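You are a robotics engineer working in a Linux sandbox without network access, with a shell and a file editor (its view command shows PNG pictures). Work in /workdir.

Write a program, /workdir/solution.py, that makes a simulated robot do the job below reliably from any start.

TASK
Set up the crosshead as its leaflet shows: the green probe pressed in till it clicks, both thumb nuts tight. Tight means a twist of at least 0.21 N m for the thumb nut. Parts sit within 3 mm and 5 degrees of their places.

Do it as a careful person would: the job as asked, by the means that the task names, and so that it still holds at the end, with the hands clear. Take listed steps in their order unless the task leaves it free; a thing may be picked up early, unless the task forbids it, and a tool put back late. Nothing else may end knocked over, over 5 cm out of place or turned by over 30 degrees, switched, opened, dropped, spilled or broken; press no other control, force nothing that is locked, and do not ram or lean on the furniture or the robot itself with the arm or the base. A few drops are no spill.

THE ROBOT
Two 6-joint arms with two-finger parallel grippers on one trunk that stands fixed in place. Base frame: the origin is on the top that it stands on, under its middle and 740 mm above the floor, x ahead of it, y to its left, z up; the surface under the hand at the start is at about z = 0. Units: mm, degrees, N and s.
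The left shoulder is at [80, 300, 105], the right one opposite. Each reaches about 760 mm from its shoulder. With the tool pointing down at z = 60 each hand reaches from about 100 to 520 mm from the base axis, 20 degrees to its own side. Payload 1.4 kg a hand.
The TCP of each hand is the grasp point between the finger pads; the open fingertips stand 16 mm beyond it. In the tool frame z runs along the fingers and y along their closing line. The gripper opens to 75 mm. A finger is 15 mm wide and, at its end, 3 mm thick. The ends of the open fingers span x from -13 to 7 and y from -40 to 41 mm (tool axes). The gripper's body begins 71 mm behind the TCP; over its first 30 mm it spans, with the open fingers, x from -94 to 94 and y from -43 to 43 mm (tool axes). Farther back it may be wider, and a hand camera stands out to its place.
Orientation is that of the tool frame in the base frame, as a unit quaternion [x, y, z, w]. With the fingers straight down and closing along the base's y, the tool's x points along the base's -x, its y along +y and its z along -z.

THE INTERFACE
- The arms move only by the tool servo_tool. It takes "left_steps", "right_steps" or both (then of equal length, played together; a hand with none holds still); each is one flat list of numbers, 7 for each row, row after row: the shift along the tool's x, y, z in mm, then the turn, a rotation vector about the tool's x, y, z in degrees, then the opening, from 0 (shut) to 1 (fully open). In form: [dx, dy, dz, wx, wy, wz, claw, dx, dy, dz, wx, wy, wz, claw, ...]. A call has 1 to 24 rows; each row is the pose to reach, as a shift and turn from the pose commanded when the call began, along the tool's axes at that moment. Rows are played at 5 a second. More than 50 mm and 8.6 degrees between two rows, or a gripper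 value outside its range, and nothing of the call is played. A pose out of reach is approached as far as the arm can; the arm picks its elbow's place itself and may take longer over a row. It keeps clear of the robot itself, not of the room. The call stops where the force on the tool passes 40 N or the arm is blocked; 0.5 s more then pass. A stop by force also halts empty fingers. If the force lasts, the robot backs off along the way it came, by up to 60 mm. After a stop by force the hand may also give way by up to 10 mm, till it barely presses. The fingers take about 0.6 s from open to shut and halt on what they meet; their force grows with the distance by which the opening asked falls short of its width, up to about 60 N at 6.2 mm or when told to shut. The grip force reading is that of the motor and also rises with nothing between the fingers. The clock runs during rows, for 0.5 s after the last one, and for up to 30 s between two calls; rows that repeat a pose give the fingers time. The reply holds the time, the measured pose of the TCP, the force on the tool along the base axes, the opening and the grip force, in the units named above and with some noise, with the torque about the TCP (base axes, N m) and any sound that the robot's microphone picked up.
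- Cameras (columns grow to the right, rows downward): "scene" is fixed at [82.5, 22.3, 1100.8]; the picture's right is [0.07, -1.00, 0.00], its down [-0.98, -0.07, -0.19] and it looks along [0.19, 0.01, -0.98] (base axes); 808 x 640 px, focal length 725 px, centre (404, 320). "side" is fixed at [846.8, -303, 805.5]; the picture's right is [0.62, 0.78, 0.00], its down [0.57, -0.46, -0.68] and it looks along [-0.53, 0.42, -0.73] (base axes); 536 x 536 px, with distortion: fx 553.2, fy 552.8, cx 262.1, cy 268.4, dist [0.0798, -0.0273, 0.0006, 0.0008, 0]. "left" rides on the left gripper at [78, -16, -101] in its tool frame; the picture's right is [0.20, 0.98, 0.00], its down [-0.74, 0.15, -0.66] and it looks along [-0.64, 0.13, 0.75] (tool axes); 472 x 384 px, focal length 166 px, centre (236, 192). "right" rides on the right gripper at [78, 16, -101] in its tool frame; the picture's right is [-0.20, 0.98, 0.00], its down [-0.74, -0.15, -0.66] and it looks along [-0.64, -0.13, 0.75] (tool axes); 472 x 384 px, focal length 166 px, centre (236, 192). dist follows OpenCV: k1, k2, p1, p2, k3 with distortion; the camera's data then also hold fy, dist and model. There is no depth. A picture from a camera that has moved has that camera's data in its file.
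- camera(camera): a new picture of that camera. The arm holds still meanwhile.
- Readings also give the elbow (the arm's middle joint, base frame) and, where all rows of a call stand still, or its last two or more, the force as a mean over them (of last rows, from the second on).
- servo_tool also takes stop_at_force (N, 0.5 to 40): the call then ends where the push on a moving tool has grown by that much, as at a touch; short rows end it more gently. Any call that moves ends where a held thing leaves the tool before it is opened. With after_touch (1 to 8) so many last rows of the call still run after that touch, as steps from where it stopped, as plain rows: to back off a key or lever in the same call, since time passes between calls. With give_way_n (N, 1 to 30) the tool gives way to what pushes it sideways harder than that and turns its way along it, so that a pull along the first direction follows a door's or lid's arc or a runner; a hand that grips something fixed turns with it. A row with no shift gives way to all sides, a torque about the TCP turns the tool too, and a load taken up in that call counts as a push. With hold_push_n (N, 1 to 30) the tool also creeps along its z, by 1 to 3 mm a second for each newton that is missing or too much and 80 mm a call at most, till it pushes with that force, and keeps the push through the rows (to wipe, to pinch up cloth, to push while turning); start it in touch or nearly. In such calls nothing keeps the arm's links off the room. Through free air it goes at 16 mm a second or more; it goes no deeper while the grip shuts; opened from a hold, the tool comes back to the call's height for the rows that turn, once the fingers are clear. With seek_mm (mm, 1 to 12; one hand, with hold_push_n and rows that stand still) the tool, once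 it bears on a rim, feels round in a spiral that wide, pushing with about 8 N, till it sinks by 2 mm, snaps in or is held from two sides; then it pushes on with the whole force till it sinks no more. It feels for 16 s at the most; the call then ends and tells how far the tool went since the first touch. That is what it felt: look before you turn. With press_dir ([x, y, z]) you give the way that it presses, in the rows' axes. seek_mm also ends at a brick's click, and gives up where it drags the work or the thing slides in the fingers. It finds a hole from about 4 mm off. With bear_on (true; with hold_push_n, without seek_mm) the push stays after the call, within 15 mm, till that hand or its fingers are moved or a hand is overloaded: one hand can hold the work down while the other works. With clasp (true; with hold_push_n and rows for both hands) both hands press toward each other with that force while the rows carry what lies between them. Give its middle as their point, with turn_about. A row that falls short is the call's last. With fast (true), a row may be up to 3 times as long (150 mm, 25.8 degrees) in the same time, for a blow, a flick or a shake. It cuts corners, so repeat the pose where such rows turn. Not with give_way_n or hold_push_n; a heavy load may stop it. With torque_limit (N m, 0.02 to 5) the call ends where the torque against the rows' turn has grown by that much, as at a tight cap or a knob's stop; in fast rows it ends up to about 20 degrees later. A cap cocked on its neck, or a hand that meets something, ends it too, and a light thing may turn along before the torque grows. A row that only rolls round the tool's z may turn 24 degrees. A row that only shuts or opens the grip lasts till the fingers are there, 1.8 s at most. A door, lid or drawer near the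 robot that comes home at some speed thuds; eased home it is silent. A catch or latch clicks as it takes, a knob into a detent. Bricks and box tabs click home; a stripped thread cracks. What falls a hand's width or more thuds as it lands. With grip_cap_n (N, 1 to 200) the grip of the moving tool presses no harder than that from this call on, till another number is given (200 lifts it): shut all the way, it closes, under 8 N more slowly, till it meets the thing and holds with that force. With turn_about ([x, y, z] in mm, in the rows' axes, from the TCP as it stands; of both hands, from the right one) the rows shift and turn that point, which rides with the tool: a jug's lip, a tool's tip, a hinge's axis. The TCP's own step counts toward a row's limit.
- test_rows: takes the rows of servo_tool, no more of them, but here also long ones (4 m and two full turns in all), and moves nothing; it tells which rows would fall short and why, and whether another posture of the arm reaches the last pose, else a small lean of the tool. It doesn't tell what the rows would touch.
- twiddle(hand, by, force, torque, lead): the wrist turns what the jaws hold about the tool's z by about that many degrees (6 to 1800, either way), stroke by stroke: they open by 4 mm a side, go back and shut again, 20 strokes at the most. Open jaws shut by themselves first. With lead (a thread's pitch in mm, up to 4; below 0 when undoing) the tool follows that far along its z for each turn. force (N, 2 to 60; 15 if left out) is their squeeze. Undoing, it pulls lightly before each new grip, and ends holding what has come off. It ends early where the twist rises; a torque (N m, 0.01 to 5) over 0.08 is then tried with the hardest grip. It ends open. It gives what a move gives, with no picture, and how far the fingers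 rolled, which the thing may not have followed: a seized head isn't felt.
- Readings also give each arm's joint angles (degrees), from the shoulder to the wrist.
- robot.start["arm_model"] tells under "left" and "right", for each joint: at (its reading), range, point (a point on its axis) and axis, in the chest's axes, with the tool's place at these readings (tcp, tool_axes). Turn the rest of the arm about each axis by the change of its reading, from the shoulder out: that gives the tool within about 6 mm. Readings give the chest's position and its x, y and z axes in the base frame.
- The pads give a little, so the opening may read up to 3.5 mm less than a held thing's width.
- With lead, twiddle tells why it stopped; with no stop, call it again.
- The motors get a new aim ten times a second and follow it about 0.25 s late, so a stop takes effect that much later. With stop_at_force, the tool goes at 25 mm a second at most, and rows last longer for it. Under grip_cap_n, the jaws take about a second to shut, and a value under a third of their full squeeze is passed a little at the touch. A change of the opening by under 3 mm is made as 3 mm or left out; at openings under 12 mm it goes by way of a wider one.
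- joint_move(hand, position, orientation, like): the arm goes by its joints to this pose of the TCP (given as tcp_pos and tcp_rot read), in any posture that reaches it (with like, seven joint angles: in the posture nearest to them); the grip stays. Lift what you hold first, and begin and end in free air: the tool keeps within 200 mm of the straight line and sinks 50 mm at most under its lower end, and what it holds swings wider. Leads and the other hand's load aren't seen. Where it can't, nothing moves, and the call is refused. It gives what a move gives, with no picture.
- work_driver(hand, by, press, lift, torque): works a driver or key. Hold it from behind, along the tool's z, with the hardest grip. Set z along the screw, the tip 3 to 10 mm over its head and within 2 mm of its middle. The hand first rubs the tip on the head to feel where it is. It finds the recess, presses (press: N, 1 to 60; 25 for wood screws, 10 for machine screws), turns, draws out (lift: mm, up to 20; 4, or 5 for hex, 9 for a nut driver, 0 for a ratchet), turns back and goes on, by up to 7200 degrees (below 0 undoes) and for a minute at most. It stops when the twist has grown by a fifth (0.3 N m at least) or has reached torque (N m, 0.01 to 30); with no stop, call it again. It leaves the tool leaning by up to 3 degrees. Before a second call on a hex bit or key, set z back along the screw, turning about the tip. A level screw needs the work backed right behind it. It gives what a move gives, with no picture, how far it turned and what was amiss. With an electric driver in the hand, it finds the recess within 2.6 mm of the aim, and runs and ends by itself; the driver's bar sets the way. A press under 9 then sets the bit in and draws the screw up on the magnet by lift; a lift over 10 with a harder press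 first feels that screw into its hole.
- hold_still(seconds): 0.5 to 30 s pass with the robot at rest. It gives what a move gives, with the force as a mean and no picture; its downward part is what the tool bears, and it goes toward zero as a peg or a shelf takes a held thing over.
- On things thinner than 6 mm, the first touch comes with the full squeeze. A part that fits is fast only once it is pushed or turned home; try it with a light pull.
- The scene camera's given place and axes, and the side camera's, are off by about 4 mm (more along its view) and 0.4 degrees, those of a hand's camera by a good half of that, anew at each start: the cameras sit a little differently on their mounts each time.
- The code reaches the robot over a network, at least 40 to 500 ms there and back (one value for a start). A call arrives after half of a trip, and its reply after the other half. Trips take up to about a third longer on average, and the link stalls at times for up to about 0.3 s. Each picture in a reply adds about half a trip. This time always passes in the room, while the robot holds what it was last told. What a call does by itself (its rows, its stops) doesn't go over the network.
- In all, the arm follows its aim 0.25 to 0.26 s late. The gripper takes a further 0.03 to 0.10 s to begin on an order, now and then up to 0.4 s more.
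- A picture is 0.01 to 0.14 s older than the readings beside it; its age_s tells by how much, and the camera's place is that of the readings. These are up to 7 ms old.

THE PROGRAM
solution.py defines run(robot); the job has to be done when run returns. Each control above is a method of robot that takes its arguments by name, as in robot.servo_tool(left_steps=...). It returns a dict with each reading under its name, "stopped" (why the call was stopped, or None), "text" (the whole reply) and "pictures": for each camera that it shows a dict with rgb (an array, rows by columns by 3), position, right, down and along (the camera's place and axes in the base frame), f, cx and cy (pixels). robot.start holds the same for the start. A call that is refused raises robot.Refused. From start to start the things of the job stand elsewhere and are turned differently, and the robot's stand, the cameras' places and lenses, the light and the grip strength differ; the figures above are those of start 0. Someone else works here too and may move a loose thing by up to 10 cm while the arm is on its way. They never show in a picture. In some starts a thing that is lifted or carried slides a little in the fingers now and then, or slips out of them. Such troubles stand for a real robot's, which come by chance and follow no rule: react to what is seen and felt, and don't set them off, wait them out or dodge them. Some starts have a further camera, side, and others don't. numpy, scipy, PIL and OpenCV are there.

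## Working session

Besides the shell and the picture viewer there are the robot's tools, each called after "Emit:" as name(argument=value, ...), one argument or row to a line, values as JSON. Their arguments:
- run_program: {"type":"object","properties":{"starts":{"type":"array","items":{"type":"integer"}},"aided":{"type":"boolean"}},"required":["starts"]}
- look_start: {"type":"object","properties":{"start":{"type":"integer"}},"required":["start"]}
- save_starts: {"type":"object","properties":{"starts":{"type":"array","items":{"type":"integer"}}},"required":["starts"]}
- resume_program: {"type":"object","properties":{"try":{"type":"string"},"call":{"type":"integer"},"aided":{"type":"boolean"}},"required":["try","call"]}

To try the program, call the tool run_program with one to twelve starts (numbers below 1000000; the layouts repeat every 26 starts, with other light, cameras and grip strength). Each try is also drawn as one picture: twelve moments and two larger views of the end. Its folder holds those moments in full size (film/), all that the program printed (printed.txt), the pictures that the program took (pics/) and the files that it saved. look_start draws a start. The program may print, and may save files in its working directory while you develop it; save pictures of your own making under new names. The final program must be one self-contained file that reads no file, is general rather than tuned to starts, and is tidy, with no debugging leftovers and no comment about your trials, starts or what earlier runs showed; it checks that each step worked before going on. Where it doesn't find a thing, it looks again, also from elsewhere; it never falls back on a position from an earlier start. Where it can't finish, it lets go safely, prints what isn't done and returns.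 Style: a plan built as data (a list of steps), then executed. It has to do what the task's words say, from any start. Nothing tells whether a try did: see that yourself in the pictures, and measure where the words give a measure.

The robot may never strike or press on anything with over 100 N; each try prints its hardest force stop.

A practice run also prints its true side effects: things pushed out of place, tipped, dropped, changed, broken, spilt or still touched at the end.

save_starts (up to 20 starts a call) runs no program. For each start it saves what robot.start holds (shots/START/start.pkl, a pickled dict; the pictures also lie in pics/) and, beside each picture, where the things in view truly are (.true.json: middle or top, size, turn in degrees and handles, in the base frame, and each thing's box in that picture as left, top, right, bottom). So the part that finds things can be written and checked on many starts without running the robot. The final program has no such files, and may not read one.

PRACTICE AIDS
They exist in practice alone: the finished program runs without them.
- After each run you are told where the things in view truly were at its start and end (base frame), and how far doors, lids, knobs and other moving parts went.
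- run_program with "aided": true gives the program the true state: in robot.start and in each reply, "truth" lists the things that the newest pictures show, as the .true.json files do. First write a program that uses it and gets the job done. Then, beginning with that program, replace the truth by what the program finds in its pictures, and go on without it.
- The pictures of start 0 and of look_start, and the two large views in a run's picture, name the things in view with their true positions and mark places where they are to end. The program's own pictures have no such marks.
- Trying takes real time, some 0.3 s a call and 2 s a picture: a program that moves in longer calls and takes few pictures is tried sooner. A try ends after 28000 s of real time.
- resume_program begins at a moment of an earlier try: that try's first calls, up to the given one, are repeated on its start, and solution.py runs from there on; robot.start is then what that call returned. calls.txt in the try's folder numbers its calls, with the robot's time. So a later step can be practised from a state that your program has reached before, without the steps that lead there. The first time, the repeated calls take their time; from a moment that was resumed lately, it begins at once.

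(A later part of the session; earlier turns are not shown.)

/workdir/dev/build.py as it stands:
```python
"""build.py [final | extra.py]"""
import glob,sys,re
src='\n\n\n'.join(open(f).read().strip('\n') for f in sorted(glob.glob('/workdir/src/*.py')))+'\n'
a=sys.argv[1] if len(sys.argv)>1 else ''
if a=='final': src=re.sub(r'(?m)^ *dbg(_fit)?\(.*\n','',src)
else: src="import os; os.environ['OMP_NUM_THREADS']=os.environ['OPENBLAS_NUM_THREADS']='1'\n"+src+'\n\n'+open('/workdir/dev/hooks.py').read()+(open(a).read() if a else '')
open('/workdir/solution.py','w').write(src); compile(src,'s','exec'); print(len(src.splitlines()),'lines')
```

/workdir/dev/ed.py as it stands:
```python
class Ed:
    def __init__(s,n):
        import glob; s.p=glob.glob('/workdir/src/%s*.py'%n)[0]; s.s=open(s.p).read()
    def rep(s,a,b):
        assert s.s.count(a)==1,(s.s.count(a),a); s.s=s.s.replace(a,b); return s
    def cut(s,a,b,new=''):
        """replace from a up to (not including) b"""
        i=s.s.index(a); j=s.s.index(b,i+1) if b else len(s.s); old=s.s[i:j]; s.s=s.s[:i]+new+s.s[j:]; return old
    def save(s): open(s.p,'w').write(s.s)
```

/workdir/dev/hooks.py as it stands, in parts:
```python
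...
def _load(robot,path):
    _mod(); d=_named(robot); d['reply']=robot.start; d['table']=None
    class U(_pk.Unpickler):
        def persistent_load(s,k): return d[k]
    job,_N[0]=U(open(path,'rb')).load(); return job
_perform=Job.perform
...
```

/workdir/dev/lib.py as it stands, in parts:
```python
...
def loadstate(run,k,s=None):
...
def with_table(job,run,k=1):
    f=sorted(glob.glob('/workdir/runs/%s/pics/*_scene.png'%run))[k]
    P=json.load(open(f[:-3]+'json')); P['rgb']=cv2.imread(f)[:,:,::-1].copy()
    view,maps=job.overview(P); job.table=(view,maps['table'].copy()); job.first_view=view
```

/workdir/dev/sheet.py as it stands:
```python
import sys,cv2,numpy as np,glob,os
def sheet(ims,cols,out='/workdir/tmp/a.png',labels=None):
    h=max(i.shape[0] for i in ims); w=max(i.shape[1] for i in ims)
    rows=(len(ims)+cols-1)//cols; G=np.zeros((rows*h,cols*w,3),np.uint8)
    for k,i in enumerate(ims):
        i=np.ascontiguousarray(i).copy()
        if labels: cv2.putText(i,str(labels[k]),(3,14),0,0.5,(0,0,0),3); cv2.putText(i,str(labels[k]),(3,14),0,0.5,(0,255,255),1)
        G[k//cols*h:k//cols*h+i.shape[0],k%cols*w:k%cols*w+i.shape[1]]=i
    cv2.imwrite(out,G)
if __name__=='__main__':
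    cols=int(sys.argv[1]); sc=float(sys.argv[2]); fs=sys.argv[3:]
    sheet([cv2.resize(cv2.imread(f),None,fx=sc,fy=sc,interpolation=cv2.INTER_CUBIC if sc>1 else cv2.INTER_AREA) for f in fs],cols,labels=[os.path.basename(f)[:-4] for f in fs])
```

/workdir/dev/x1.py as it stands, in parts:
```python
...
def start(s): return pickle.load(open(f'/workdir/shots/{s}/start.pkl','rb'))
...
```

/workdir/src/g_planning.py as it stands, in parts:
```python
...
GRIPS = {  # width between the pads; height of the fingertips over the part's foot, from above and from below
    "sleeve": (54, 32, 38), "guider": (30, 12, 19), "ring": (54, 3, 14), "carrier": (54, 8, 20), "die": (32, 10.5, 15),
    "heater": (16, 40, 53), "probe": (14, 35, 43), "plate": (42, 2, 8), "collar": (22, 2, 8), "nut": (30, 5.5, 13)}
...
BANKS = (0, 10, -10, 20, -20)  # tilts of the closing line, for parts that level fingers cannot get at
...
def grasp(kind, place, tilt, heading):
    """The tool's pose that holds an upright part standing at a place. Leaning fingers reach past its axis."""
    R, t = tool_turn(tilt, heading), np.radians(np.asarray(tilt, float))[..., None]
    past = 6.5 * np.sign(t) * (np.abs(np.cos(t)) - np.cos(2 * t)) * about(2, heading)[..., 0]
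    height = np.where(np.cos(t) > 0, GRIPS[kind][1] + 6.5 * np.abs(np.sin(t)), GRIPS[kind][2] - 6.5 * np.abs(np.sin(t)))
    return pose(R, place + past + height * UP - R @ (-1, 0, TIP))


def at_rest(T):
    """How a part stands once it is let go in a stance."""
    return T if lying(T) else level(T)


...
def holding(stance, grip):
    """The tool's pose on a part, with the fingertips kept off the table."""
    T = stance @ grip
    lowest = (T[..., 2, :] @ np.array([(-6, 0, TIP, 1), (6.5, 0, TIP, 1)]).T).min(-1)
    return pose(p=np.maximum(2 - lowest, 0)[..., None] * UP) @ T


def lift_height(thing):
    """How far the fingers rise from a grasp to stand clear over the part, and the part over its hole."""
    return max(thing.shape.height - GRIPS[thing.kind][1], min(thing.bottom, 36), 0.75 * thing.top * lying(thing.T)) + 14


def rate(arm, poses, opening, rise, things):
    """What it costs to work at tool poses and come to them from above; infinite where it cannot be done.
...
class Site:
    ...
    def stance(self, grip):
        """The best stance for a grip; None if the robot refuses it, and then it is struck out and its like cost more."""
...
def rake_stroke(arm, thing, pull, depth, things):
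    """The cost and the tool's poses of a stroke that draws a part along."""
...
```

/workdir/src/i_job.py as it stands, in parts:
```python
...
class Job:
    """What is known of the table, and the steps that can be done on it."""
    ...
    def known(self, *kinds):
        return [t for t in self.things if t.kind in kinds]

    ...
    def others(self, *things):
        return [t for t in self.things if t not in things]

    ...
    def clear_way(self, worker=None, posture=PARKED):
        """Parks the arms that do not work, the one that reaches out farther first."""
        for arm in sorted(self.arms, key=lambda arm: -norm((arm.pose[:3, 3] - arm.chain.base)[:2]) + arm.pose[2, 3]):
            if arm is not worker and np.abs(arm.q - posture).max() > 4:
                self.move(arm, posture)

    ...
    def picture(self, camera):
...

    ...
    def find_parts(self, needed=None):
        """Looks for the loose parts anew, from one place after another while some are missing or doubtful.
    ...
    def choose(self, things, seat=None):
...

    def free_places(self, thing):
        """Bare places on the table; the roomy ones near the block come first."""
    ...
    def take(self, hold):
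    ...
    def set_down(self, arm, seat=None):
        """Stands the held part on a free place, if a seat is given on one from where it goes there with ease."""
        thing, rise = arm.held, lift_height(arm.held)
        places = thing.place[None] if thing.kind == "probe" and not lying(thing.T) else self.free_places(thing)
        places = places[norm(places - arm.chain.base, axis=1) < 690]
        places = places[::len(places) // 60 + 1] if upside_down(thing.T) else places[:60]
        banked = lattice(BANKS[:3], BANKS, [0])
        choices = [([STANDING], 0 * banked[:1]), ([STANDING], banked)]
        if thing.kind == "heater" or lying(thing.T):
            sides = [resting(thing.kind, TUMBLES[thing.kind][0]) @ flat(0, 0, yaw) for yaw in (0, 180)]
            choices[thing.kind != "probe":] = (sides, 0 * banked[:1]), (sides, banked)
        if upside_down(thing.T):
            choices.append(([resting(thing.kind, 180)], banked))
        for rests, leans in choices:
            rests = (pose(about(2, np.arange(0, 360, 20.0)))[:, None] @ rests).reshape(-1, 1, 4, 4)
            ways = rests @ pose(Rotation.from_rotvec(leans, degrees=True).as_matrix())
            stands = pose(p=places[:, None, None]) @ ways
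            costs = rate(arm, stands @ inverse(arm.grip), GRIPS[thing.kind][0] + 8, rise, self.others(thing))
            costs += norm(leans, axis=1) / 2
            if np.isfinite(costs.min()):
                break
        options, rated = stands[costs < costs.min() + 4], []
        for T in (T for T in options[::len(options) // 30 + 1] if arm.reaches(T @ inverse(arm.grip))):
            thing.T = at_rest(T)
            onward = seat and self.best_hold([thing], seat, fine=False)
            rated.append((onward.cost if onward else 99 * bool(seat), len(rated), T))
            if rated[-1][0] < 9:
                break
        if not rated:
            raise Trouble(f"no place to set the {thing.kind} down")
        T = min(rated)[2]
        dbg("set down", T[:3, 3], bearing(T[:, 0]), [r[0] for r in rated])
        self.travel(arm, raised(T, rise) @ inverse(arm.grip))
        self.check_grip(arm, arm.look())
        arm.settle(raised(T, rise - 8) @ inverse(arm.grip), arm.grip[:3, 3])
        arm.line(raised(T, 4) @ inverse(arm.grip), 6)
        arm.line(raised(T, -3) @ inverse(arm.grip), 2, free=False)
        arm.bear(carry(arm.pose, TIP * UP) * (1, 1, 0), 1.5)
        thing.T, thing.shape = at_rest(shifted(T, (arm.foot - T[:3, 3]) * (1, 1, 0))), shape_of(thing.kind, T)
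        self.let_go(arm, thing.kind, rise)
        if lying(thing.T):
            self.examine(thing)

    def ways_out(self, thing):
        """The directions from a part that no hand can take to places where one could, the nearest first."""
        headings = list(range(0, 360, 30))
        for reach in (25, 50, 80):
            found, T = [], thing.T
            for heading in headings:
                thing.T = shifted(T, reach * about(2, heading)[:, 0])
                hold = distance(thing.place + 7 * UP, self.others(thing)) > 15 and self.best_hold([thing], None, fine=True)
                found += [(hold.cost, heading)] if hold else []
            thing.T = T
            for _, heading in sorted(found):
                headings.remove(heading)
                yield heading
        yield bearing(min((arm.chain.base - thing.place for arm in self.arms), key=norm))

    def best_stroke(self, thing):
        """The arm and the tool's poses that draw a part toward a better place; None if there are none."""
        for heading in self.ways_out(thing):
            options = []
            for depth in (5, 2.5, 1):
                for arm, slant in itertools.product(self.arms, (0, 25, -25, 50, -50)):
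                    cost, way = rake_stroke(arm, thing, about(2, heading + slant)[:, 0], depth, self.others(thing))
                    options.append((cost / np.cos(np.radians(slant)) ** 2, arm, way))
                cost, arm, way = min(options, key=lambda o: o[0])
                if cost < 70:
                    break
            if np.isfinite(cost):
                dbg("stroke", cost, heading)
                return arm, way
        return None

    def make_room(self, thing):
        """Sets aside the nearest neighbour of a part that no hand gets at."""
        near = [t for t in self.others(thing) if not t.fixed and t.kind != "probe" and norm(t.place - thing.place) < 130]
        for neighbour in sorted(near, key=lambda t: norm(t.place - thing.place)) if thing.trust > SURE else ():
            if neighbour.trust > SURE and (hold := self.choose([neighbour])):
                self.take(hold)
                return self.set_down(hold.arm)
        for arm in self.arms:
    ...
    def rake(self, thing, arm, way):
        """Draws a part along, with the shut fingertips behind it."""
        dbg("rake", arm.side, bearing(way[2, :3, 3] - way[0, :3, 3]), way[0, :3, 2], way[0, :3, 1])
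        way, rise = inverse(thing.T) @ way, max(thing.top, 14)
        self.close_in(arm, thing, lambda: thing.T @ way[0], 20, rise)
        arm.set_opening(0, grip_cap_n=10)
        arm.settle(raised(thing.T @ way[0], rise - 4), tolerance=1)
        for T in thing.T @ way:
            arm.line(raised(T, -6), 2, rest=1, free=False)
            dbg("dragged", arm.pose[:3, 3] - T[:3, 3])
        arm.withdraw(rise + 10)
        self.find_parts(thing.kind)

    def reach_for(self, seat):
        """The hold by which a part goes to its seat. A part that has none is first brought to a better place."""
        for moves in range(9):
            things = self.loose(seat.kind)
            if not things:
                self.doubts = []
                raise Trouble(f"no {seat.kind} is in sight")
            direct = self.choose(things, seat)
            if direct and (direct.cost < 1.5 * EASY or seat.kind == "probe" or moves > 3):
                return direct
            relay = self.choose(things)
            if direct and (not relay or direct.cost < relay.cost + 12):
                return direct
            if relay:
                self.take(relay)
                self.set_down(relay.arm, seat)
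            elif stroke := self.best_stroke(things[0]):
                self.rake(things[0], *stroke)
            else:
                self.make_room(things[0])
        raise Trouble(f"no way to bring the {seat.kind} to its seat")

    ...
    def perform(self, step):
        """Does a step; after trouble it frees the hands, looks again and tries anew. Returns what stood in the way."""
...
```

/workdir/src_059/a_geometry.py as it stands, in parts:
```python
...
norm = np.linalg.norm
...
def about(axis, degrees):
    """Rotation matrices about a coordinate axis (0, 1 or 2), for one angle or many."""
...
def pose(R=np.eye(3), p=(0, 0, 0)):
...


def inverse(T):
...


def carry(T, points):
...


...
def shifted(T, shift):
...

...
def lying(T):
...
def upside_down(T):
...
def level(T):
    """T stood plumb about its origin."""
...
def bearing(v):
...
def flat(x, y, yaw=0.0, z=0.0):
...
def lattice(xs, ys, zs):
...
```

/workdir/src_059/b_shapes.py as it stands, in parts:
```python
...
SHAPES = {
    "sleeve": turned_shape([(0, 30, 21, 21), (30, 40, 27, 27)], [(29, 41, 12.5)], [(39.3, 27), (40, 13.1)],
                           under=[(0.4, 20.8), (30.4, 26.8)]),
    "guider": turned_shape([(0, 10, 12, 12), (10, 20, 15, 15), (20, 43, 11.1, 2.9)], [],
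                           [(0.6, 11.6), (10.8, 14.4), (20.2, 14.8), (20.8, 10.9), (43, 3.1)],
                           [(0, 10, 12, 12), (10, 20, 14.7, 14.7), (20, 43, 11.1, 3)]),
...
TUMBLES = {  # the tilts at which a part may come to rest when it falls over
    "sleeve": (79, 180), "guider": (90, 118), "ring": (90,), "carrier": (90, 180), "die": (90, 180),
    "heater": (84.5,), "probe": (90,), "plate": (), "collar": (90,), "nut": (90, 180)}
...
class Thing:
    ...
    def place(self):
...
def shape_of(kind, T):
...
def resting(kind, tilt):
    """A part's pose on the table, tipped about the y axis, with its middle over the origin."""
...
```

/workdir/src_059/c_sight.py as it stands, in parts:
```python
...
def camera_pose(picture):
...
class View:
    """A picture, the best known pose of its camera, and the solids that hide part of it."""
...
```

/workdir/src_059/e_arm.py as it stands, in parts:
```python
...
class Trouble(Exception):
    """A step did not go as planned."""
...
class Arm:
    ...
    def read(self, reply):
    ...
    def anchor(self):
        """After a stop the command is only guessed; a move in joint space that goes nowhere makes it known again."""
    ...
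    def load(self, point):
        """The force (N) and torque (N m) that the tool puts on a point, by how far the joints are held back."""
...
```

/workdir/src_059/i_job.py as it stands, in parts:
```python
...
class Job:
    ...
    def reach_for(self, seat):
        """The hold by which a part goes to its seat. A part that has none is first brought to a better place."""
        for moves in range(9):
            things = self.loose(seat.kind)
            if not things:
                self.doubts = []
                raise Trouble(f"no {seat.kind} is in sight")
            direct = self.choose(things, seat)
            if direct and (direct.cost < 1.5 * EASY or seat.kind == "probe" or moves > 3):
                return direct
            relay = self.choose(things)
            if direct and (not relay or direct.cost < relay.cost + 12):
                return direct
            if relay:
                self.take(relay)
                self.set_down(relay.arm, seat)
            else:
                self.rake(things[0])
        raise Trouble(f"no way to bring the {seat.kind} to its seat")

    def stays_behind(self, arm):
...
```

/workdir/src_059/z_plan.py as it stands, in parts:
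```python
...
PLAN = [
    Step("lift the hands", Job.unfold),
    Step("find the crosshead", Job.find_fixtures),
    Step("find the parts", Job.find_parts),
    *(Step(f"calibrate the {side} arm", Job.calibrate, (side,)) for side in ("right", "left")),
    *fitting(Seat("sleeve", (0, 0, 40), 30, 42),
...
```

View /workdir/tmp/a.png

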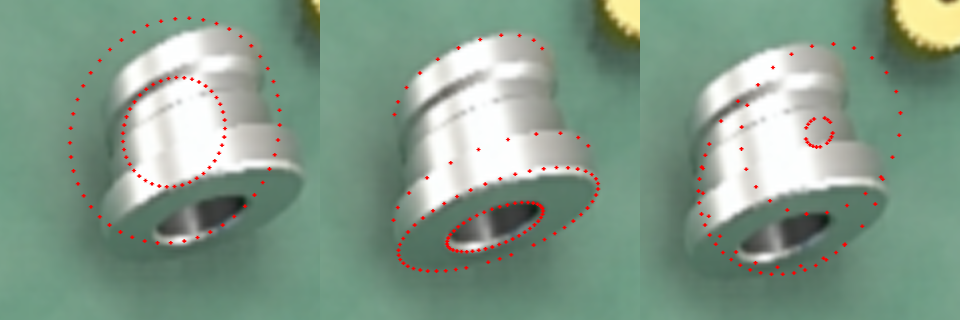

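```bash
cd /workdir; cat > /tmp/e.py <<'E'
from ed import Ed
e=Ed('g_')
e.rep('''def at_rest(T):
    """How a part stands once it is let go in a stance."""
    return T if lying(T) else level(T)
''','''def at_rest(kind, T):
    """How a part comes to rest once it is let go in a stance."""
    if not lying(T):
        return level(T)
    rest = resting(kind, 180 if upside_down(T) else TUMBLES[kind][0])
    return flat(*carry(T, SHAPES[kind].middle)[:2], bearing(T[:, 2])) @ rest
''')
e.save()
e=Ed('i_')
e.rep('''        thing, rise = arm.held, lift_height(arm.held)
''','''        thing, rise = arm.held, lift_height(arm.held)
        seat = seat if seat and seat.kind == thing.kind else None
''')
e.rep('''            stands = pose(p=places[:, None, None]) @ ways
''','''            ways[..., 2, 3] = -(ways[..., 2, :3] @ thing.shape.hull.T).min(-1)
            stands = pose(p=places[:, None, None]) @ ways
''')
e.rep('''            thing.T = at_rest(T)
''','''            thing.T = at_rest(thing.kind, T)
''')
e.rep('''        thing.T, thing.shape = at_rest(shifted(T, (arm.foot - T[:3, 3]) * (1, 1, 0))), shape_of(thing.kind, T)
''','''        thing.T, thing.shape = at_rest(thing.kind, shifted(T, (arm.foot - T[:3, 3]) * (1, 1, 0))), shape_of(thing.kind, T)
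''')
e.cut('''    def best_stroke(self, thing):''','''        dbg("rake"''','''    def best_stroke(self, thing):
        """The arm and the tool's poses that draw a part toward a better place."""
        for heading in self.ways_out(thing):
            options = []
            for depth in (5, 2.5, 1):
                for arm, slant in itertools.product(self.arms, (0, 25, -25, 50, -50)):
                    cost, way = rake_stroke(arm, thing, about(2, heading + slant)[:, 0], depth, self.others(thing))
                    options.append((cost / np.cos(np.radians(slant)) ** 2, arm, way))
                cost, arm, way = min(options, key=lambda o: o[0])
                if cost < 70:
                    break
            if np.isfinite(cost):
                dbg("stroke", cost, heading)
                return arm, way
        for arm in self.arms:
            arm.failures.clear()
        self.doubts.append(thing)
        raise Trouble(f"the {thing.kind} is out of reach")

    def rake(self, thing):
        """Draws a part along, with the shut fingertips behind it."""
        arm, way = self.best_stroke(thing)
''')
e.rep('''    def ways_out(self, thing):
''','''    def blocker(self, thing):
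        """A hold on the loose neighbour that keeps the hands from a part, if there is one."""
        near = [t for t in self.others(thing) if not t.fixed and t.kind != "probe" and norm(t.place - thing.place) < 130]
        for neighbour in sorted(near, key=lambda t: norm(t.place - thing.place)):
            self.things.remove(neighbour)
            freed = self.choose([thing])
            self.things.append(neighbour)
            if hold := freed and self.choose([neighbour]):
                return hold
        return None

    def ways_out(self, thing):
''')
e.rep('''            if relay:
                self.take(relay)''','''            if relay := relay or self.blocker(things[0]):
                self.take(relay)''')
e.rep('''            elif stroke := self.best_stroke(things[0]):
                self.rake(things[0], *stroke)
            else:
                self.make_room(things[0])
''','''            else:
                self.rake(things[0])
''')
e.save()
E
cd dev; PYTHONPATH=.:$PYTHONPATH python /tmp/e.py; cd ..; grep -n "def level\|def flat\|def lying\|def upside_down\|def on_its_side\|def bearing" -A4 src/a_geometry.py; cat > dev/t91.py <<'E'
exec(open('/workdir/dev/lib.py').read())
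def dbg(*a): print(*a) if a[0]!='option' else None
job=loadstate('060_start229',7); with_table(job,'060_start229')
ring=job.known('ring')[0]; print(ring.place, ring.trust)
t=time.time(); h=job.blocker(ring); print(h and (h.thing.kind,h.thing.place,h.cost), time.time()-t)
E
time python dev/t91.py; grep -n "^7[3-9] \|^8[0-9] " runs/060_start225/calls.txt | head -20; grep -n "" runs/060_start225/log.txt | sed -n 74,92p | cut -c1-150
```

```text
85:def lying(T):
86-    return T[2, 2] < 0.7
87-
88-
89:def upside_down(T):
90-    return T[2, 2] < -0.7
91-
92-
93:def on_its_side(T):
94-    return lying(T) and not upside_down(T)
95-
96-
97:def level(T):
98-    """T stood plumb about its origin."""
99-    return pose(aligning(T[:3, 2], -UP if upside_down(T) else UP) @ T[:3, :3], T[:3, 3])
100-
101-
--
111:def bearing(v):
112-    return float(np.degrees(np.arctan2(v[1], v[0])))
113-
114-
115:def flat(x, y, yaw=0.0, z=0.0):
116-    return pose(about(2, yaw), (x, y, z))
117-
118-
119-def spokes(count):
[ 528.53 -336.56   -0.  ] 1.0382121977142733
('heater', array([ 523.97, -274.54,    0.  ]), np.float64(2.517787915037344)) 0.2148435115814209
73:73 123.3 s servo_tool
74:74 123.4 s camera
75:75 125.8 s servo_tool
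76:76 126.8 s servo_tool
77:77 128.4 s servo_tool
78:78 129.3 s joint_move
79:79 133.9 s servo_tool
80:80 134.8 s joint_move
81:81 139.8 s servo_tool
82:82 139.9 s camera
83:83 149.6 s servo_tool
84:84 154.5 s servo_tool
85:85 154.6 s camera
86:86 158.0 s servo_tool
87:87 158.2 s camera
88:88 160.8 s test_rows
89:89 163.7 s servo_tool
74:66 t115 #18 locate sleeve agree 0.83 n 89
75:66 t115 sighted sleeve [159.69 145.86  -3.3 ] [158.95 146.78  -0.02] 0.74
76:67 t117 swept left [ 56.29 -21.89 133.41  56.46  91.62  20.28] [ 0.49 -0.01  0.07 -0.18  0.25  0.64] [ 1.21 -0.58  1.25] False
77:68 t117 #19 locate sleeve agree 0.81 n 89
78:68 t117 sighted sleeve [158.73 148.19   0.57] [159.14 147.88   0.02] 0.78
79:71 t120 at grasp [ 0.14 -0.11  0.25 -0.04  0.3  -0.12] [-0.1 -0.5  0.5]
80:72 t122 shut 53.20 59.90 [ 0.18  0.57  0.69  0.02  0.07 -0.24] [-0.34 -0.37  1.18]
81:74 t123 #20 grip sleeve agree 0.81 n 86
82:75 t126 STOPPED stopped in row 6 (left hand): the held thing left the tool; the commanded pose is now the measured one
83:75 t126 TROUBLE the sleeve slipped out of the fingers
84:78 t129 anchored False [ 33.95 -27.07  99.42  76.37  90.39 -29.  ] [ 33.84 -27.3   99.3   76.19  90.31 -29.04]
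85:79 t134 swept left [-74.68 -35.31  87.34  80.91  89.9    0.01] [-0.44 -0.13 -0.16  0.26 -0.18  0.26] [ 0.95 -1.09  4.42] False
86:80 t135 anchored False [  0.56 -15.87  57.94 -30.97  90.37  -0.58] [  0.33 -15.71  57.49 -30.51  90.06  -0.26]
87:81 t140 swept right [-76.37 -35.01  87.35  81.5   88.88  -0.53] [ 0.87 -0.07  0.26  0.2   0.67  1.06] [-1.32  1.49  2.19] False
88:82 t140 found 15 of 15 ('heater', 1.15, [308.0, -171.0]) ('heater', 1.15, [364.0, 74.0]) ('heater', 1.15, [521.0, 120.0]) ('heater', 1.15, [359.0, 
89:83 t150 swept right [  0.26 -15.08  57.03 -29.82  90.66   1.1 ] [ 0.46  0.41 -0.43 -0.18 -0.04 -0.26] [-0.11 -0.3  -0.2 ] False
90:84 t154 swept left [ 67.58 -26.04 122.67  76.49  88.97  12.5 ] [ 0.72  0.1   0.04 -0.04  0.08  0.57] [ 1.1  -0.5   0.16] False
91:85 t154 examined sleeve (0.35, [126.0, 196.0, 0.0], 0) (0.41, [122.0, 181.0, 21.0], 57) (0.73, [134.0, 193.0, 40.0], 0)
92:86 t158 swept left [ 54.34 -22.69 120.6   76.84  85.08 -40.61] [ 0.02 -0.27  0.21 -0.35 -0.15 -0.03] [-0.07  0.35  0.96] False
real	0m1.602s
user	0m1.805s
sys	0m0.180s
```

```bash
cd /workdir; sed -n 84,92p runs/060_start229/calls.txt; cat > dev/e13.py <<'E'
def _first(job,run):
    import glob,json
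    f=sorted(glob.glob('/workdir/runs/%s/pics/*_scene.png'%run))[1]
    P=json.load(open(f[:-3]+'json')); P['rgb']=cv2.imread(f)[:,:,::-1].copy(); job.first_view=View(P,camera_pose(P))
def devrun(robot):
    run,k0,k1,kind=('060_start225',5,7,'sleeve') if robot.start['clock']<145 else ('060_start229',7,12,'ring')
    job=_load(robot,'/workdir/runs/%s/state_%d.pkl'%(run,k0)); _first(job,run); job.doubts=[]
    job.seated={next(s.arguments[0] for s in PLAN if s.arguments and isinstance(s.arguments[0],Seat) and s.arguments[0].place==k.place):v for k,v in job.seated.items()}
    job.turned={}; job.origins={}
    if kind=='sleeve': job.origins['sleeve']=job.known('sleeve')[0].place; job.upset.add(kind)
    for a in job.arms: a.read(robot.start); a.guessing=True; a.opening=a.width; a.anchor()
    job.find_parts(kind)
    for k in range(k0,k1):
        r=job.perform(PLAN[k]); dbg('RESULT',k,r)
        if r: break
    job.clear_way(); job.picture('scene')
E
python dev/build.py dev/e13.py
```

```text
84 157.7 s servo_tool
85 158.1 s camera
86 159.8 s servo_tool
87 161.0 s servo_tool
88 162.6 s servo_tool
89 162.9 s camera
90 194.3 s servo_tool
91 196.3 s servo_tool
92 202.1 s servo_tool
2366 lines
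```

Emit:
resume_program(
  try="060_start225",
  call=81,
)

```text
start 225: the program ran to its end; ended at 2221 s after 659 calls; force stops 0; side effects: none; picture: runs/061_start225/film.png
truly, at the start (base frame, mm): flow sleeve middle [562.0, 528.0, 20.0], turned -146.0 degrees; brass guider middle [511.0, 337.0, 22.0], turned -164.0 degrees; melt ring middle [340.0, 371.0, 8.0], turned -178.0 degrees; die carrier middle [294.0, 537.0, 11.0], turned -166.0 degrees; nosed die middle [173.0, 260.0, 13.0], turned 115.0 degrees; clamp plate middle [492.0, 233.0, 5.0], turned -168.0 degrees; thrust collar middle [619.0, -38.0, 5.0], turned -15.0 degrees; thrust collar middle [418.0, 99.0, 5.0], turned -87.0 degrees; cartridge heater middle [519.0, 122.0, 29.0], turned -126.0 degrees; cartridge heater middle [361.0, 75.0, 29.0], turned -29.0 degrees; cartridge heater middle [357.0, 16.0, 29.0], turned -106.0 degrees; cartridge heater middle [305.0, -170.0, 29.0], turned -153.0 degrees; thumb nut middle [204.0, 53.0, 7.0], turned -138.0 degrees; thumb nut middle [304.0, 66.0, 7.0], turned -77.0 degrees; heat probe middle [470.0, 95.0, 45.0], turned -90.0 degrees; crosshead leaflet middle [665.0, 263.0, 133.0], turned -90.0 degrees
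truly, at the end (base frame, mm): flow sleeve middle [122.0, 244.0, 20.0], turned 67.0 degrees; brass guider middle [511.0, 337.0, 22.0], turned -164.0 degrees; melt ring middle [340.0, 371.0, 8.0], turned -178.0 degrees; die carrier middle [294.0, 537.0, 11.0], turned -166.0 degrees; nosed die middle [173.0, 260.0, 13.0], turned 115.0 degrees; clamp plate middle [492.0, 233.0, 5.0], turned -168.0 degrees; thrust collar middle [619.0, -38.0, 5.0], turned -15.0 degrees; thrust collar middle [418.0, 99.0, 5.0], turned -87.0 degrees; cartridge heater middle [519.0, 122.0, 29.0], turned -126.0 degrees; cartridge heater middle [361.0, 75.0, 29.0], turned -29.0 degrees; cartridge heater middle [357.0, 16.0, 29.0], turned -106.0 degrees; cartridge heater middle [305.0, -170.0, 29.0], turned -153.0 degrees; thumb nut middle [204.0, 53.0, 7.0], turned -138.0 degrees; thumb nut middle [304.0, 66.0, 7.0], turned -77.0 degrees; heat probe middle [470.0, 95.0, 45.0], turned -90.0 degrees
```

Emit:
resume_program(
  try="060_start229",
  call=88,
)

```text
start 229: the program ran to its end; ended at 443 s after 174 calls; force stops 0; side effects: none; picture: runs/062_start229/film.png
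truly, at the start (base frame, mm): flow sleeve middle [283.0, -317.0, 20.0], turned -16.0 degrees; brass guider middle [439.0, -9.0, 22.0], turned 90.0 degrees; melt ring middle [532.0, -332.0, 8.0], turned -85.0 degrees; die carrier middle [324.0, 197.0, 11.0], turned 62.0 degrees; nosed die middle [145.0, 21.0, 13.0], turned -38.0 degrees; clamp plate middle [471.0, -169.0, 5.0], turned -53.0 degrees; thrust collar middle [181.0, -191.0, 5.0], turned -180.0 degrees; thrust collar middle [258.0, -55.0, 5.0], turned -167.0 degrees; cartridge heater middle [375.0, -583.0, 29.0], turned 22.0 degrees; cartridge heater middle [528.0, -270.0, 29.0], turned 152.0 degrees; cartridge heater middle [368.0, -298.0, 29.0], turned -26.0 degrees; cartridge heater middle [519.0, -414.0, 29.0], turned -113.0 degrees; thumb nut middle [319.0, -388.0, 7.0], turned 99.0 degrees; thumb nut middle [320.0, -481.0, 7.0], turned -29.0 degrees; heat probe middle [470.0, -305.0, 45.0], turned -90.0 degrees; tooling clipboard middle [650.0, 305.0, 6.0], turned -83.0 degrees
truly, at the end (base frame, mm): flow sleeve middle [325.0, -175.0, 60.0], turned 73.0 degrees; brass guider middle [324.0, -175.0, 90.0], turned 140.0 degrees; melt ring middle [324.0, -174.0, 88.0], turned 6.0 degrees; die carrier middle [324.0, -174.0, 101.0], turned 12.0 degrees; nosed die middle [325.0, -174.0, 117.0], turned -48.0 degrees; clamp plate middle [471.0, -169.0, 5.0], turned -53.0 degrees; thrust collar middle [181.0, -191.0, 5.0], turned -180.0 degrees; thrust collar middle [258.0, -55.0, 5.0], turned -167.0 degrees; cartridge heater middle [375.0, -583.0, 29.0], turned 22.0 degrees; cartridge heater middle [365.0, -215.0, 61.0], turned 71.0 degrees; cartridge heater middle [365.0, -135.0, 61.0], turned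 -5.0 degrees; cartridge heater middle [519.0, -414.0, 29.0], turned -113.0 degrees; thumb nut middle [319.0, -388.0, 7.0], turned 99.0 degrees; thumb nut middle [320.0, -481.0, 7.0], turned -29.0 degrees; heat probe middle [470.0, -305.0, 45.0], turned -90.0 degrees
```

```bash
cd /workdir; grep "hold \|TROUBLE\|set down\|examined\|rake \|dragged\|RESULT\|stroke" runs/061_start225/log.txt | cut -c1-200 | head -50; grep "hold \|TROUBLE\|set down\|examined\|rake \|dragged\|RESULT\|stroke" runs/062_start229/log.txt | cut -c1-160 | head
```

```text
50 t168 examined sleeve (0.41, [125.0, 197.0, 0.0], 0) (0.44, [145.0, 177.0, 21.0], 131) (0.72, [134.0, 193.0, 40.0], 0)
52 t172 examined sleeve (0.31, [137.0, 199.0, 0.0], 0) (0.42, [151.0, 193.0, 21.0], 165) (0.66, [134.0, 193.0, 40.0], 0)
52 t172 stroke 15.44 124.78
52 t172 rake right 124.78 [ 0.19  0.77 -0.61] [-0.65  0.56  0.51]
63 t228 dragged [-0.93 -0.25 -6.87]
64 t231 dragged [ 5.65 -9.17 -9.67]
65 t235 dragged [12.11 -6.19 -9.19]
75 t267 examined sleeve (0.3, [134.0, 199.0, 0.0], 0) (0.43, [100.0, 216.0, 21.0], -43) (0.42, [121.0, 214.0, 40.0], 0)
77 t270 examined sleeve (0.37, [134.0, 201.0, 0.0], 0) (0.44, [148.0, 180.0, 21.0], 137) (0.82, [128.0, 200.0, 40.0], 0)
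77 t270 stroke 15.58 124.00
77 t270 rake right 124.00 [-0.03  0.84 -0.54] [-0.78  0.31  0.54]
87 t317 dragged [-0.07 -0.45 -2.81]
88 t320 dragged [ 9.13 -0.74 -0.01]
89 t324 dragged [17.45  0.17  0.39]
102 t369 examined sleeve (0.37, [116.0, 202.0, 0.0], 0) (0.44, [132.0, 235.0, 21.0], -100) (0.43, [116.0, 218.0, 40.0], 0)
104 t372 examined sleeve (0.5, [128.0, 199.0, 0.0], 0) (0.44, [128.0, 238.0, 21.0], -91) (0.89, [121.0, 201.0, 40.0], 0)
104 t372 stroke 15.80 121.85
104 t372 rake right 121.85 [ 0.03  0.84 -0.54] [-0.63  0.43  0.65]
115 t418 dragged [ 0.46  1.02 -4.76]
116 t420 dragged [10.96 -5.3  -9.57]
117 t424 dragged [22.5  -1.93 -8.84]
127 t457 examined sleeve (0.37, [129.0, 215.0, 0.0], 0) (0.44, [139.0, 209.0, 21.0], -163) (0.82, [121.0, 212.0, 40.0], 0)
129 t460 examined sleeve (0.32, [130.0, 206.0, 0.0], 0) (0.39, [140.0, 229.0, 21.0], -172) (0.37, [122.0, 211.0, 40.0], 0)
129 t460 stroke 16.02 124.73
129 t460 rake right 124.73 [ 0.11  0.88 -0.46] [-0.45  0.46  0.77]
141 t507 dragged [-0.89 -0.75 -7.3 ]
142 t510 dragged [11.26 -3.62 -9.04]
143 t513 dragged [23.51 -5.22 -8.45]
153 t546 examined sleeve (0.34, [131.0, 216.0, 0.0], 0) (0.43, [96.0, 234.0, 21.0], -40) (0.78, [122.0, 217.0, 40.0], 0)
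155 t549 examined sleeve (0.35, [132.0, 223.0, 0.0], 0) (0.47, [95.0, 228.0, 21.0], -28) (0.85, [125.0, 217.0, 40.0], 0)
155 t549 stroke 19.85 128.19
155 t549 rake right 153.19 [ 0.19  0.89 -0.42] [-0.41  0.46  0.78]
162 t596 dragged [ 0.07  0.82 -6.07]
163 t598 dragged [10.75 -0.83 -7.56]
164 t602 dragged [24.85 -4.15 -7.3 ]
179 t648 examined sleeve (0.4, [133.0, 216.0, 0.0], 0) (0.43, [99.0, 238.0, 21.0], -46) (0.82, [125.0, 218.0, 40.0], 0)
181 t651 examined sleeve (0.4, [127.0, 226.0, 0.0], 0) (0.46, [139.0, 208.0, 21.0], 146) (0.86, [122.0, 219.0, 40.0], 0)
181 t651 stroke 20.04 127.15
181 t651 rake right 102.15 [-0.13  0.9  -0.42] [-0.55  0.29  0.78]
188 t696 dragged [-1.33 -0.42 -6.24]
189 t699 dragged [ 5.32 -8.38 -9.83]
190 t702 dragged [ 7.52 -5.94 -9.6 ]
232 t821 examined sleeve (0.46, [127.0, 243.0, 0.0], 0) (0.39, [96.0, 249.0, 21.0], -7) (0.91, [122.0, 241.0, 40.0], 0)
234 t824 examined sleeve (0.48, [117.0, 243.0, 0.0], 0) (0.39, [97.0, 247.0, 21.0], 31) (0.89, [125.0, 241.0, 40.0], 0)
234 t824 TROUBLE the sleeve is out of reach
276 t970 examined sleeve (0.34, [128.0, 253.0, 0.0], 0) (0.42, [135.0, 275.0, 21.0], -108) (0.81, [123.0, 244.0, 40.0], 0)
278 t972 examined sleeve (0.45, [129.0, 246.0, 0.0], 0) (0.45, [110.0, 232.0, 21.0], 42) (0.93, [125.0, 242.0, 40.0], 0)
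278 t972 TROUBLE the sleeve is out of reach
320 t1118 examined sleeve (0.38, [127.0, 244.0, 0.0], 0) (0.45, [132.0, 266.0, 21.0], -156) (0.56, [118.0, 252.0, 40.0], 0)
322 t1121 examined sleeve (0.56, [119.0, 240.0, 0.0], 0) (0.46, [101.0, 241.0, 21.0], 36) (0.87, [125.0, 241.0, 40.0], 0)
95 t177 hold heater right 2.52 tilt 15 [-0.32  0.   41.42] 10 bank -0.00
107 t204 set down [340.   0.   0.] 0.00 [0]
116 t219 hold ring right 5.16 tilt 10 [-0.69  0.    3.96] -10 80 bank 0.00
142 t257 RESULT 7 None
142 t257 hold carrier left 5.74 tilt 35 [ 2.28  0.   11.15] -20 -70 bank -0.00
172 t306 RESULT 8 None
172 t306 hold die right 3.26 tilt 15 [-0.32  0.   11.92] 70 60 bank -0.00
198 t350 RESULT 9 None
198 t350 hold heater right 5.71 tilt 5 [-0.92  0.   40.48] 0 20 bank -0.00
233 t397 RESULT 10 None
```

```bash
cd /workdir; cat > dev/t90.py <<'E'
exec(open('/workdir/dev/lib.py').read())
job=loadstate('060_start225',4); with_table(job,'060_start225')
for kind in ('sleeve','carrier','nut'):
  thing=job.known(kind)[0]
  places=job.free_places(thing)
  for arm in job.arms:
      P=places[norm(places-arm.chain.base,axis=1)<690]; P=P[::len(P)//10+1]
      out=[]
      for tilt in (145,150,155,160,-135,-125):
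        T=resting(kind,180)
        g=grasp(kind,np.zeros(3),float(tilt),0)
        tool=holding(T,g); grip=inverse(tool)@T
        leans = lattice([0], BANKS, [0])
        sides = [resting(kind, TUMBLES[kind][0]) @ flat(0, 0, yaw) for yaw in (0, 180)]
        rests = (pose(about(2, np.arange(0, 360, 20.0)))[:, None] @ sides).reshape(-1, 1, 4, 4)
        ways = rests @ pose(Rotation.from_rotvec(leans, degrees=True).as_matrix())
        ways[..., 2, 3] = -(ways[..., 2, :3] @ thing.shape.hull.T).min(-1)
        stands = pose(p=P[:, None, None]) @ ways
        thing.T=T
        costs = rate(arm, stands @ inverse(grip), GRIPS[kind][0] + 8, lift_height(thing), job.others(thing))
        out.append((int(tilt),round(float(costs.min()),1),int(np.isfinite(costs).sum())))
      print(kind,arm.side,*out)
E
time python dev/t90.py
```

```text
sleeve left (145, 0.8, 42) (150, 1.0, 40) (155, 8.9, 42) (160, inf, 0) (-135, 2.1, 27) (-125, 2.1, 76)
sleeve right (145, 0.8, 67) (150, 0.8, 61) (155, 8.5, 53) (160, inf, 0) (-135, 2.0, 41) (-125, 2.0, 91)
carrier left (145, 0.8, 147) (150, 0.8, 101) (155, 0.8, 92) (160, 0.8, 47) (-135, 2.0, 77) (-125, 1.6, 126)
carrier right (145, 0.7, 194) (150, 0.7, 126) (155, 0.8, 116) (160, 0.8, 57) (-135, 1.9, 101) (-125, 1.4, 172)
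nut left (145, 0.8, 93) (150, 0.8, 86) (155, 0.9, 42) (160, 5.3, 38) (-135, 1.8, 105) (-125, 1.3, 136)
nut right (145, 0.7, 148) (150, 0.7, 132) (155, 0.7, 71) (160, 5.1, 63) (-135, 1.8, 86) (-125, 1.6, 109)
real	0m4.877s
user	0m4.906s
sys	0m0.203s
```

```bash
cd /workdir; cat > /tmp/e.py <<'E'
from ed import Ed
e=Ed('g_')
e.rep('''        taper = 90 - TUMBLES[kind][0]
        tilts = np.r_[135 - taper:156 - taper:2.5, taper / 2 - 135:-114:2.5]
        return grasp(kind, np.zeros(3), tilts, 0), np.minimum(np.abs(tilts + taper - 148), np.abs(tilts + 124)) / 3
''','''        tilts = np.r_[135:156:2.5, -135:-114:2.5]
        return grasp(kind, np.zeros(3), tilts, 0), np.minimum(np.abs(tilts - 148), np.abs(tilts + 124)) / 3
''')
e.save()
e=Ed('i_')
e.rep('''        yield bearing(min((arm.chain.base - thing.place for arm in self.arms), key=norm))
''','''        inward = min((arm.chain.base - thing.place for arm in self.arms), key=norm)
        yield bearing(inward if norm(inward) > 330 else -inward)
''')
e.save()
E
cd dev; PYTHONPATH=.:$PYTHONPATH python /tmp/e.py; cd ..; cat >> dev/e13.py <<'E'
import time as _t
_T0=_t.time(); _perform=Job.reach_for
def _rf(self,seat):
    if _t.time()-_T0>300: raise SystemExit('too long')
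    return _perform(self,seat)
Job.reach_for=_rf
_take=Job.take
def _tk(self,hold):
    if _t.time()-_T0>420: raise SystemExit('too long')
    return _take(self,hold)
Job.take=_tk
_rake=Job.rake
def _rk(self,thing):
    if _t.time()-_T0>300: raise SystemExit('too long')
    return _rake(self,thing)
Job.rake=_rk
E
sed -i "s/('060_start225',5,7,'sleeve')/('060_start225',5,6,'sleeve')/" dev/e13.py; python dev/build.py dev/e13.py; grep -n "time" dev/hooks.py | head
```

```text
2382 lines
1:import time as _t, pickle as _pk, traceback as _tb
3:_LOG=open('log.txt','w',buffering=1); _N=[0,0,0.]; _T0=_t.time(); _FITS=[]
62:    finally: _pk.dump(_FITS,open('fits.pkl','wb')); dbg('END real %.0f'%(_t.time()-_T0))
```

Emit:
resume_program(
  try="060_start225",
  call=81,
)

```text
start 225: the program ran to its end; ended at 173 s after 13 calls; force stops 0; side effects: none; picture: runs/063_start225/film.png
truly, at the start (base frame, mm): flow sleeve middle [562.0, 528.0, 20.0], turned -146.0 degrees; brass guider middle [511.0, 337.0, 22.0], turned -164.0 degrees; melt ring middle [340.0, 371.0, 8.0], turned -178.0 degrees; die carrier middle [294.0, 537.0, 11.0], turned -166.0 degrees; nosed die middle [173.0, 260.0, 13.0], turned 115.0 degrees; clamp plate middle [492.0, 233.0, 5.0], turned -168.0 degrees; thrust collar middle [619.0, -38.0, 5.0], turned -15.0 degrees; thrust collar middle [418.0, 99.0, 5.0], turned -87.0 degrees; cartridge heater middle [519.0, 122.0, 29.0], turned -126.0 degrees; cartridge heater middle [361.0, 75.0, 29.0], turned -29.0 degrees; cartridge heater middle [357.0, 16.0, 29.0], turned -106.0 degrees; cartridge heater middle [305.0, -170.0, 29.0], turned -153.0 degrees; thumb nut middle [204.0, 53.0, 7.0], turned -138.0 degrees;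 thumb nut middle [304.0, 66.0, 7.0], turned -77.0 degrees; heat probe middle [470.0, 95.0, 45.0], turned -90.0 degrees; crosshead leaflet middle [665.0, 263.0, 133.0], turned -90.0 degrees
truly, at the end (base frame, mm): flow sleeve middle [135.0, 193.0, 20.0], turned 39.0 degrees; brass guider middle [511.0, 337.0, 22.0], turned -164.0 degrees; melt ring middle [340.0, 371.0, 8.0], turned -178.0 degrees; die carrier middle [294.0, 537.0, 11.0], turned -166.0 degrees; nosed die middle [173.0, 260.0, 13.0], turned 115.0 degrees; clamp plate middle [492.0, 233.0, 5.0], turned -168.0 degrees; thrust collar middle [619.0, -38.0, 5.0], turned -15.0 degrees; thrust collar middle [418.0, 99.0, 5.0], turned -87.0 degrees; cartridge heater middle [519.0, 122.0, 29.0], turned -126.0 degrees; cartridge heater middle [361.0, 75.0, 29.0], turned -29.0 degrees; cartridge heater middle [357.0, 16.0, 29.0], turned -106.0 degrees; cartridge heater middle [305.0, -170.0, 29.0], turned -153.0 degrees; thumb nut middle [204.0, 53.0, 7.0], turned -138.0 degrees; thumb nut middle [304.0, 66.0, 7.0], turned -77.0 degrees; heat probe middle [470.0, 95.0, 45.0], turned -90.0 degrees
SULT',k,r)
  File "solution.py", line 2338, in _perf
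    _dump(job,[i for i,x in enumerate(PLAN) if x is step][0]); return _perform(job,step)
                                                                      ~~~~~~~~^^^^^^^^^^
  File "solution.py", line 2050, in reach_for
    things = self.loose(seat.kind)
                        ^^^^^^^^^
AttributeError: 'Step' object has no attribute 'kind'
```

```bash
cd /workdir; sed -i 's/_perform=Job.reach_for/_reach=Job.reach_for/; s/return _perform(self,seat)/return _reach(self,seat)/' dev/e13.py; python dev/build.py dev/e13.py
```

```text
2382 lines
```

Emit:
resume_program(
  try="060_start225",
  call=81,
)

```text
start 225: the program crashed; ended at 459 s after 232 calls; force stops 0; side effects: none; picture: runs/064_start225/film.png
truly, at the start (base frame, mm): flow sleeve middle [562.0, 528.0, 20.0], turned -146.0 degrees; brass guider middle [511.0, 337.0, 22.0], turned -164.0 degrees; melt ring middle [340.0, 371.0, 8.0], turned -178.0 degrees; die carrier middle [294.0, 537.0, 11.0], turned -166.0 degrees; nosed die middle [173.0, 260.0, 13.0], turned 115.0 degrees; clamp plate middle [492.0, 233.0, 5.0], turned -168.0 degrees; thrust collar middle [619.0, -38.0, 5.0], turned -15.0 degrees; thrust collar middle [418.0, 99.0, 5.0], turned -87.0 degrees; cartridge heater middle [519.0, 122.0, 29.0], turned -126.0 degrees; cartridge heater middle [361.0, 75.0, 29.0], turned -29.0 degrees; cartridge heater middle [357.0, 16.0, 29.0], turned -106.0 degrees; cartridge heater middle [305.0, -170.0, 29.0], turned -153.0 degrees; thumb nut middle [204.0, 53.0, 7.0], turned -138.0 degrees; thumb nut middle [304.0, 66.0, 7.0], turned -77.0 degrees; heat probe middle [470.0, 95.0, 45.0], turned -90.0 degrees; crosshead leaflet middle [665.0, 263.0, 133.0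], turned -90.0 degrees
truly, at the end (base frame, mm): flow sleeve middle [129.0, 39.0, 25.0], turned 112.0 degrees; brass guider middle [511.0, 337.0, 22.0], turned -164.0 degrees; melt ring middle [340.0, 371.0, 8.0], turned -178.0 degrees; die carrier middle [294.0, 537.0, 11.0], turned -166.0 degrees; nosed die middle [173.0, 260.0, 13.0], turned 115.0 degrees; clamp plate middle [492.0, 233.0, 5.0], turned -168.0 degrees; thrust collar middle [619.0, -38.0, 5.0], turned -15.0 degrees; thrust collar middle [418.0, 99.0, 5.0], turned -87.0 degrees; cartridge heater middle [519.0, 122.0, 29.0], turned -126.0 degrees; cartridge heater middle [361.0, 75.0, 29.0], turned -29.0 degrees; cartridge heater middle [357.0, 16.0, 29.0], turned -106.0 degrees; cartridge heater middle [305.0, -170.0, 29.0], turned -153.0 degrees; thumb nut middle [204.0, 53.0, 7.0], turned -138.0 degrees; thumb nut middle [304.0, 66.0, 7.0], turned -77.0 degrees; heat probe middle [470.0, 95.0, 45.0], turned -90.0 degrees
too long
```

```bash
cd /workdir; grep "hold \|TROUBLE\|set down\|examined\|rake \|dragged\|RESULT\|stroke\|STOPPED\|KEY" runs/064_start225/log.txt | cut -c1-230 | head -50
```

```text
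50 t168 examined sleeve (0.38, [125.0, 197.0, 0.0], 0) (0.46, [137.0, 210.0, 21.0], -112) (0.73, [134.0, 193.0, 40.0], 0)
52 t172 examined sleeve (0.26, [135.0, 199.0, 0.0], 0) (0.47, [121.0, 203.0, 21.0], -32) (0.68, [134.0, 192.0, 40.0], 0)
53 t172 hold sleeve left 5.79 tilt 152 [ 2.92  0.   34.54] -50 bank 0.00
70 t186 set down [ 210.18 -193.     32.96] 131.00 [99 17.89 99 17.90 99 99 99 99 99 99 99 99 99 99 99 99 99 17.05 99 99 17.19 16.06 99 99 99 99 17.61 16.11]
86 t226 examined sleeve (0.32, [213.0, -211.0, 0.0], 0) (0.67, [205.0, -187.0, 21.0], -51) (0.31, [233.0, -196.0, 40.0], 0)
93 t233 examined sleeve (0.42, [215.0, -205.0, 0.0], 0) (0.56, [204.0, -191.0, 21.0], -51) (0.29, [231.0, -210.0, 40.0], 0)
93 t233 hold sleeve right 13.68 tilt 68 [ 6.7   0.   37.08] -51 65 bank 0.00
240 t384 TROUBLE the sleeve does not go in
241 t386 set down [111.55  23.29  20.78] 20.00 [28.21 22.10 18.07 23.00 23.29 22.02 17.74 18.25 21.99 22.17 22.22 22.08 28.50 22.00 23.24 22.06 20.79 21.98 22.04 17.73 22.04 22.00 22.11 99 23.12 22.02 27.06 23.17 99]
260 t426 examined sleeve (0.3, [123.0, 36.0, 0.0], 0) (0.59, [108.0, 31.0, 21.0], 20) (0.32, [121.0, 33.0, 40.0], 0)
262 t429 examined sleeve (0.48, [131.0, 38.0, 0.0], 0) (0.5, [112.0, 21.0, 21.0], 26) (0.32, [134.0, 21.0, 40.0], 0)
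269 t455 examined sleeve (0.4, [124.0, 39.0, 0.0], 0) (0.36, [86.0, 4.0, 21.0], 37) (0.36, [121.0, 34.0, 40.0], 0)
271 t458 examined sleeve (0.42, [130.0, 40.0, 0.0], 0) (0.69, [110.0, 27.0, 21.0], 20) (0.26, [132.0, 19.0, 40.0], 0)
```

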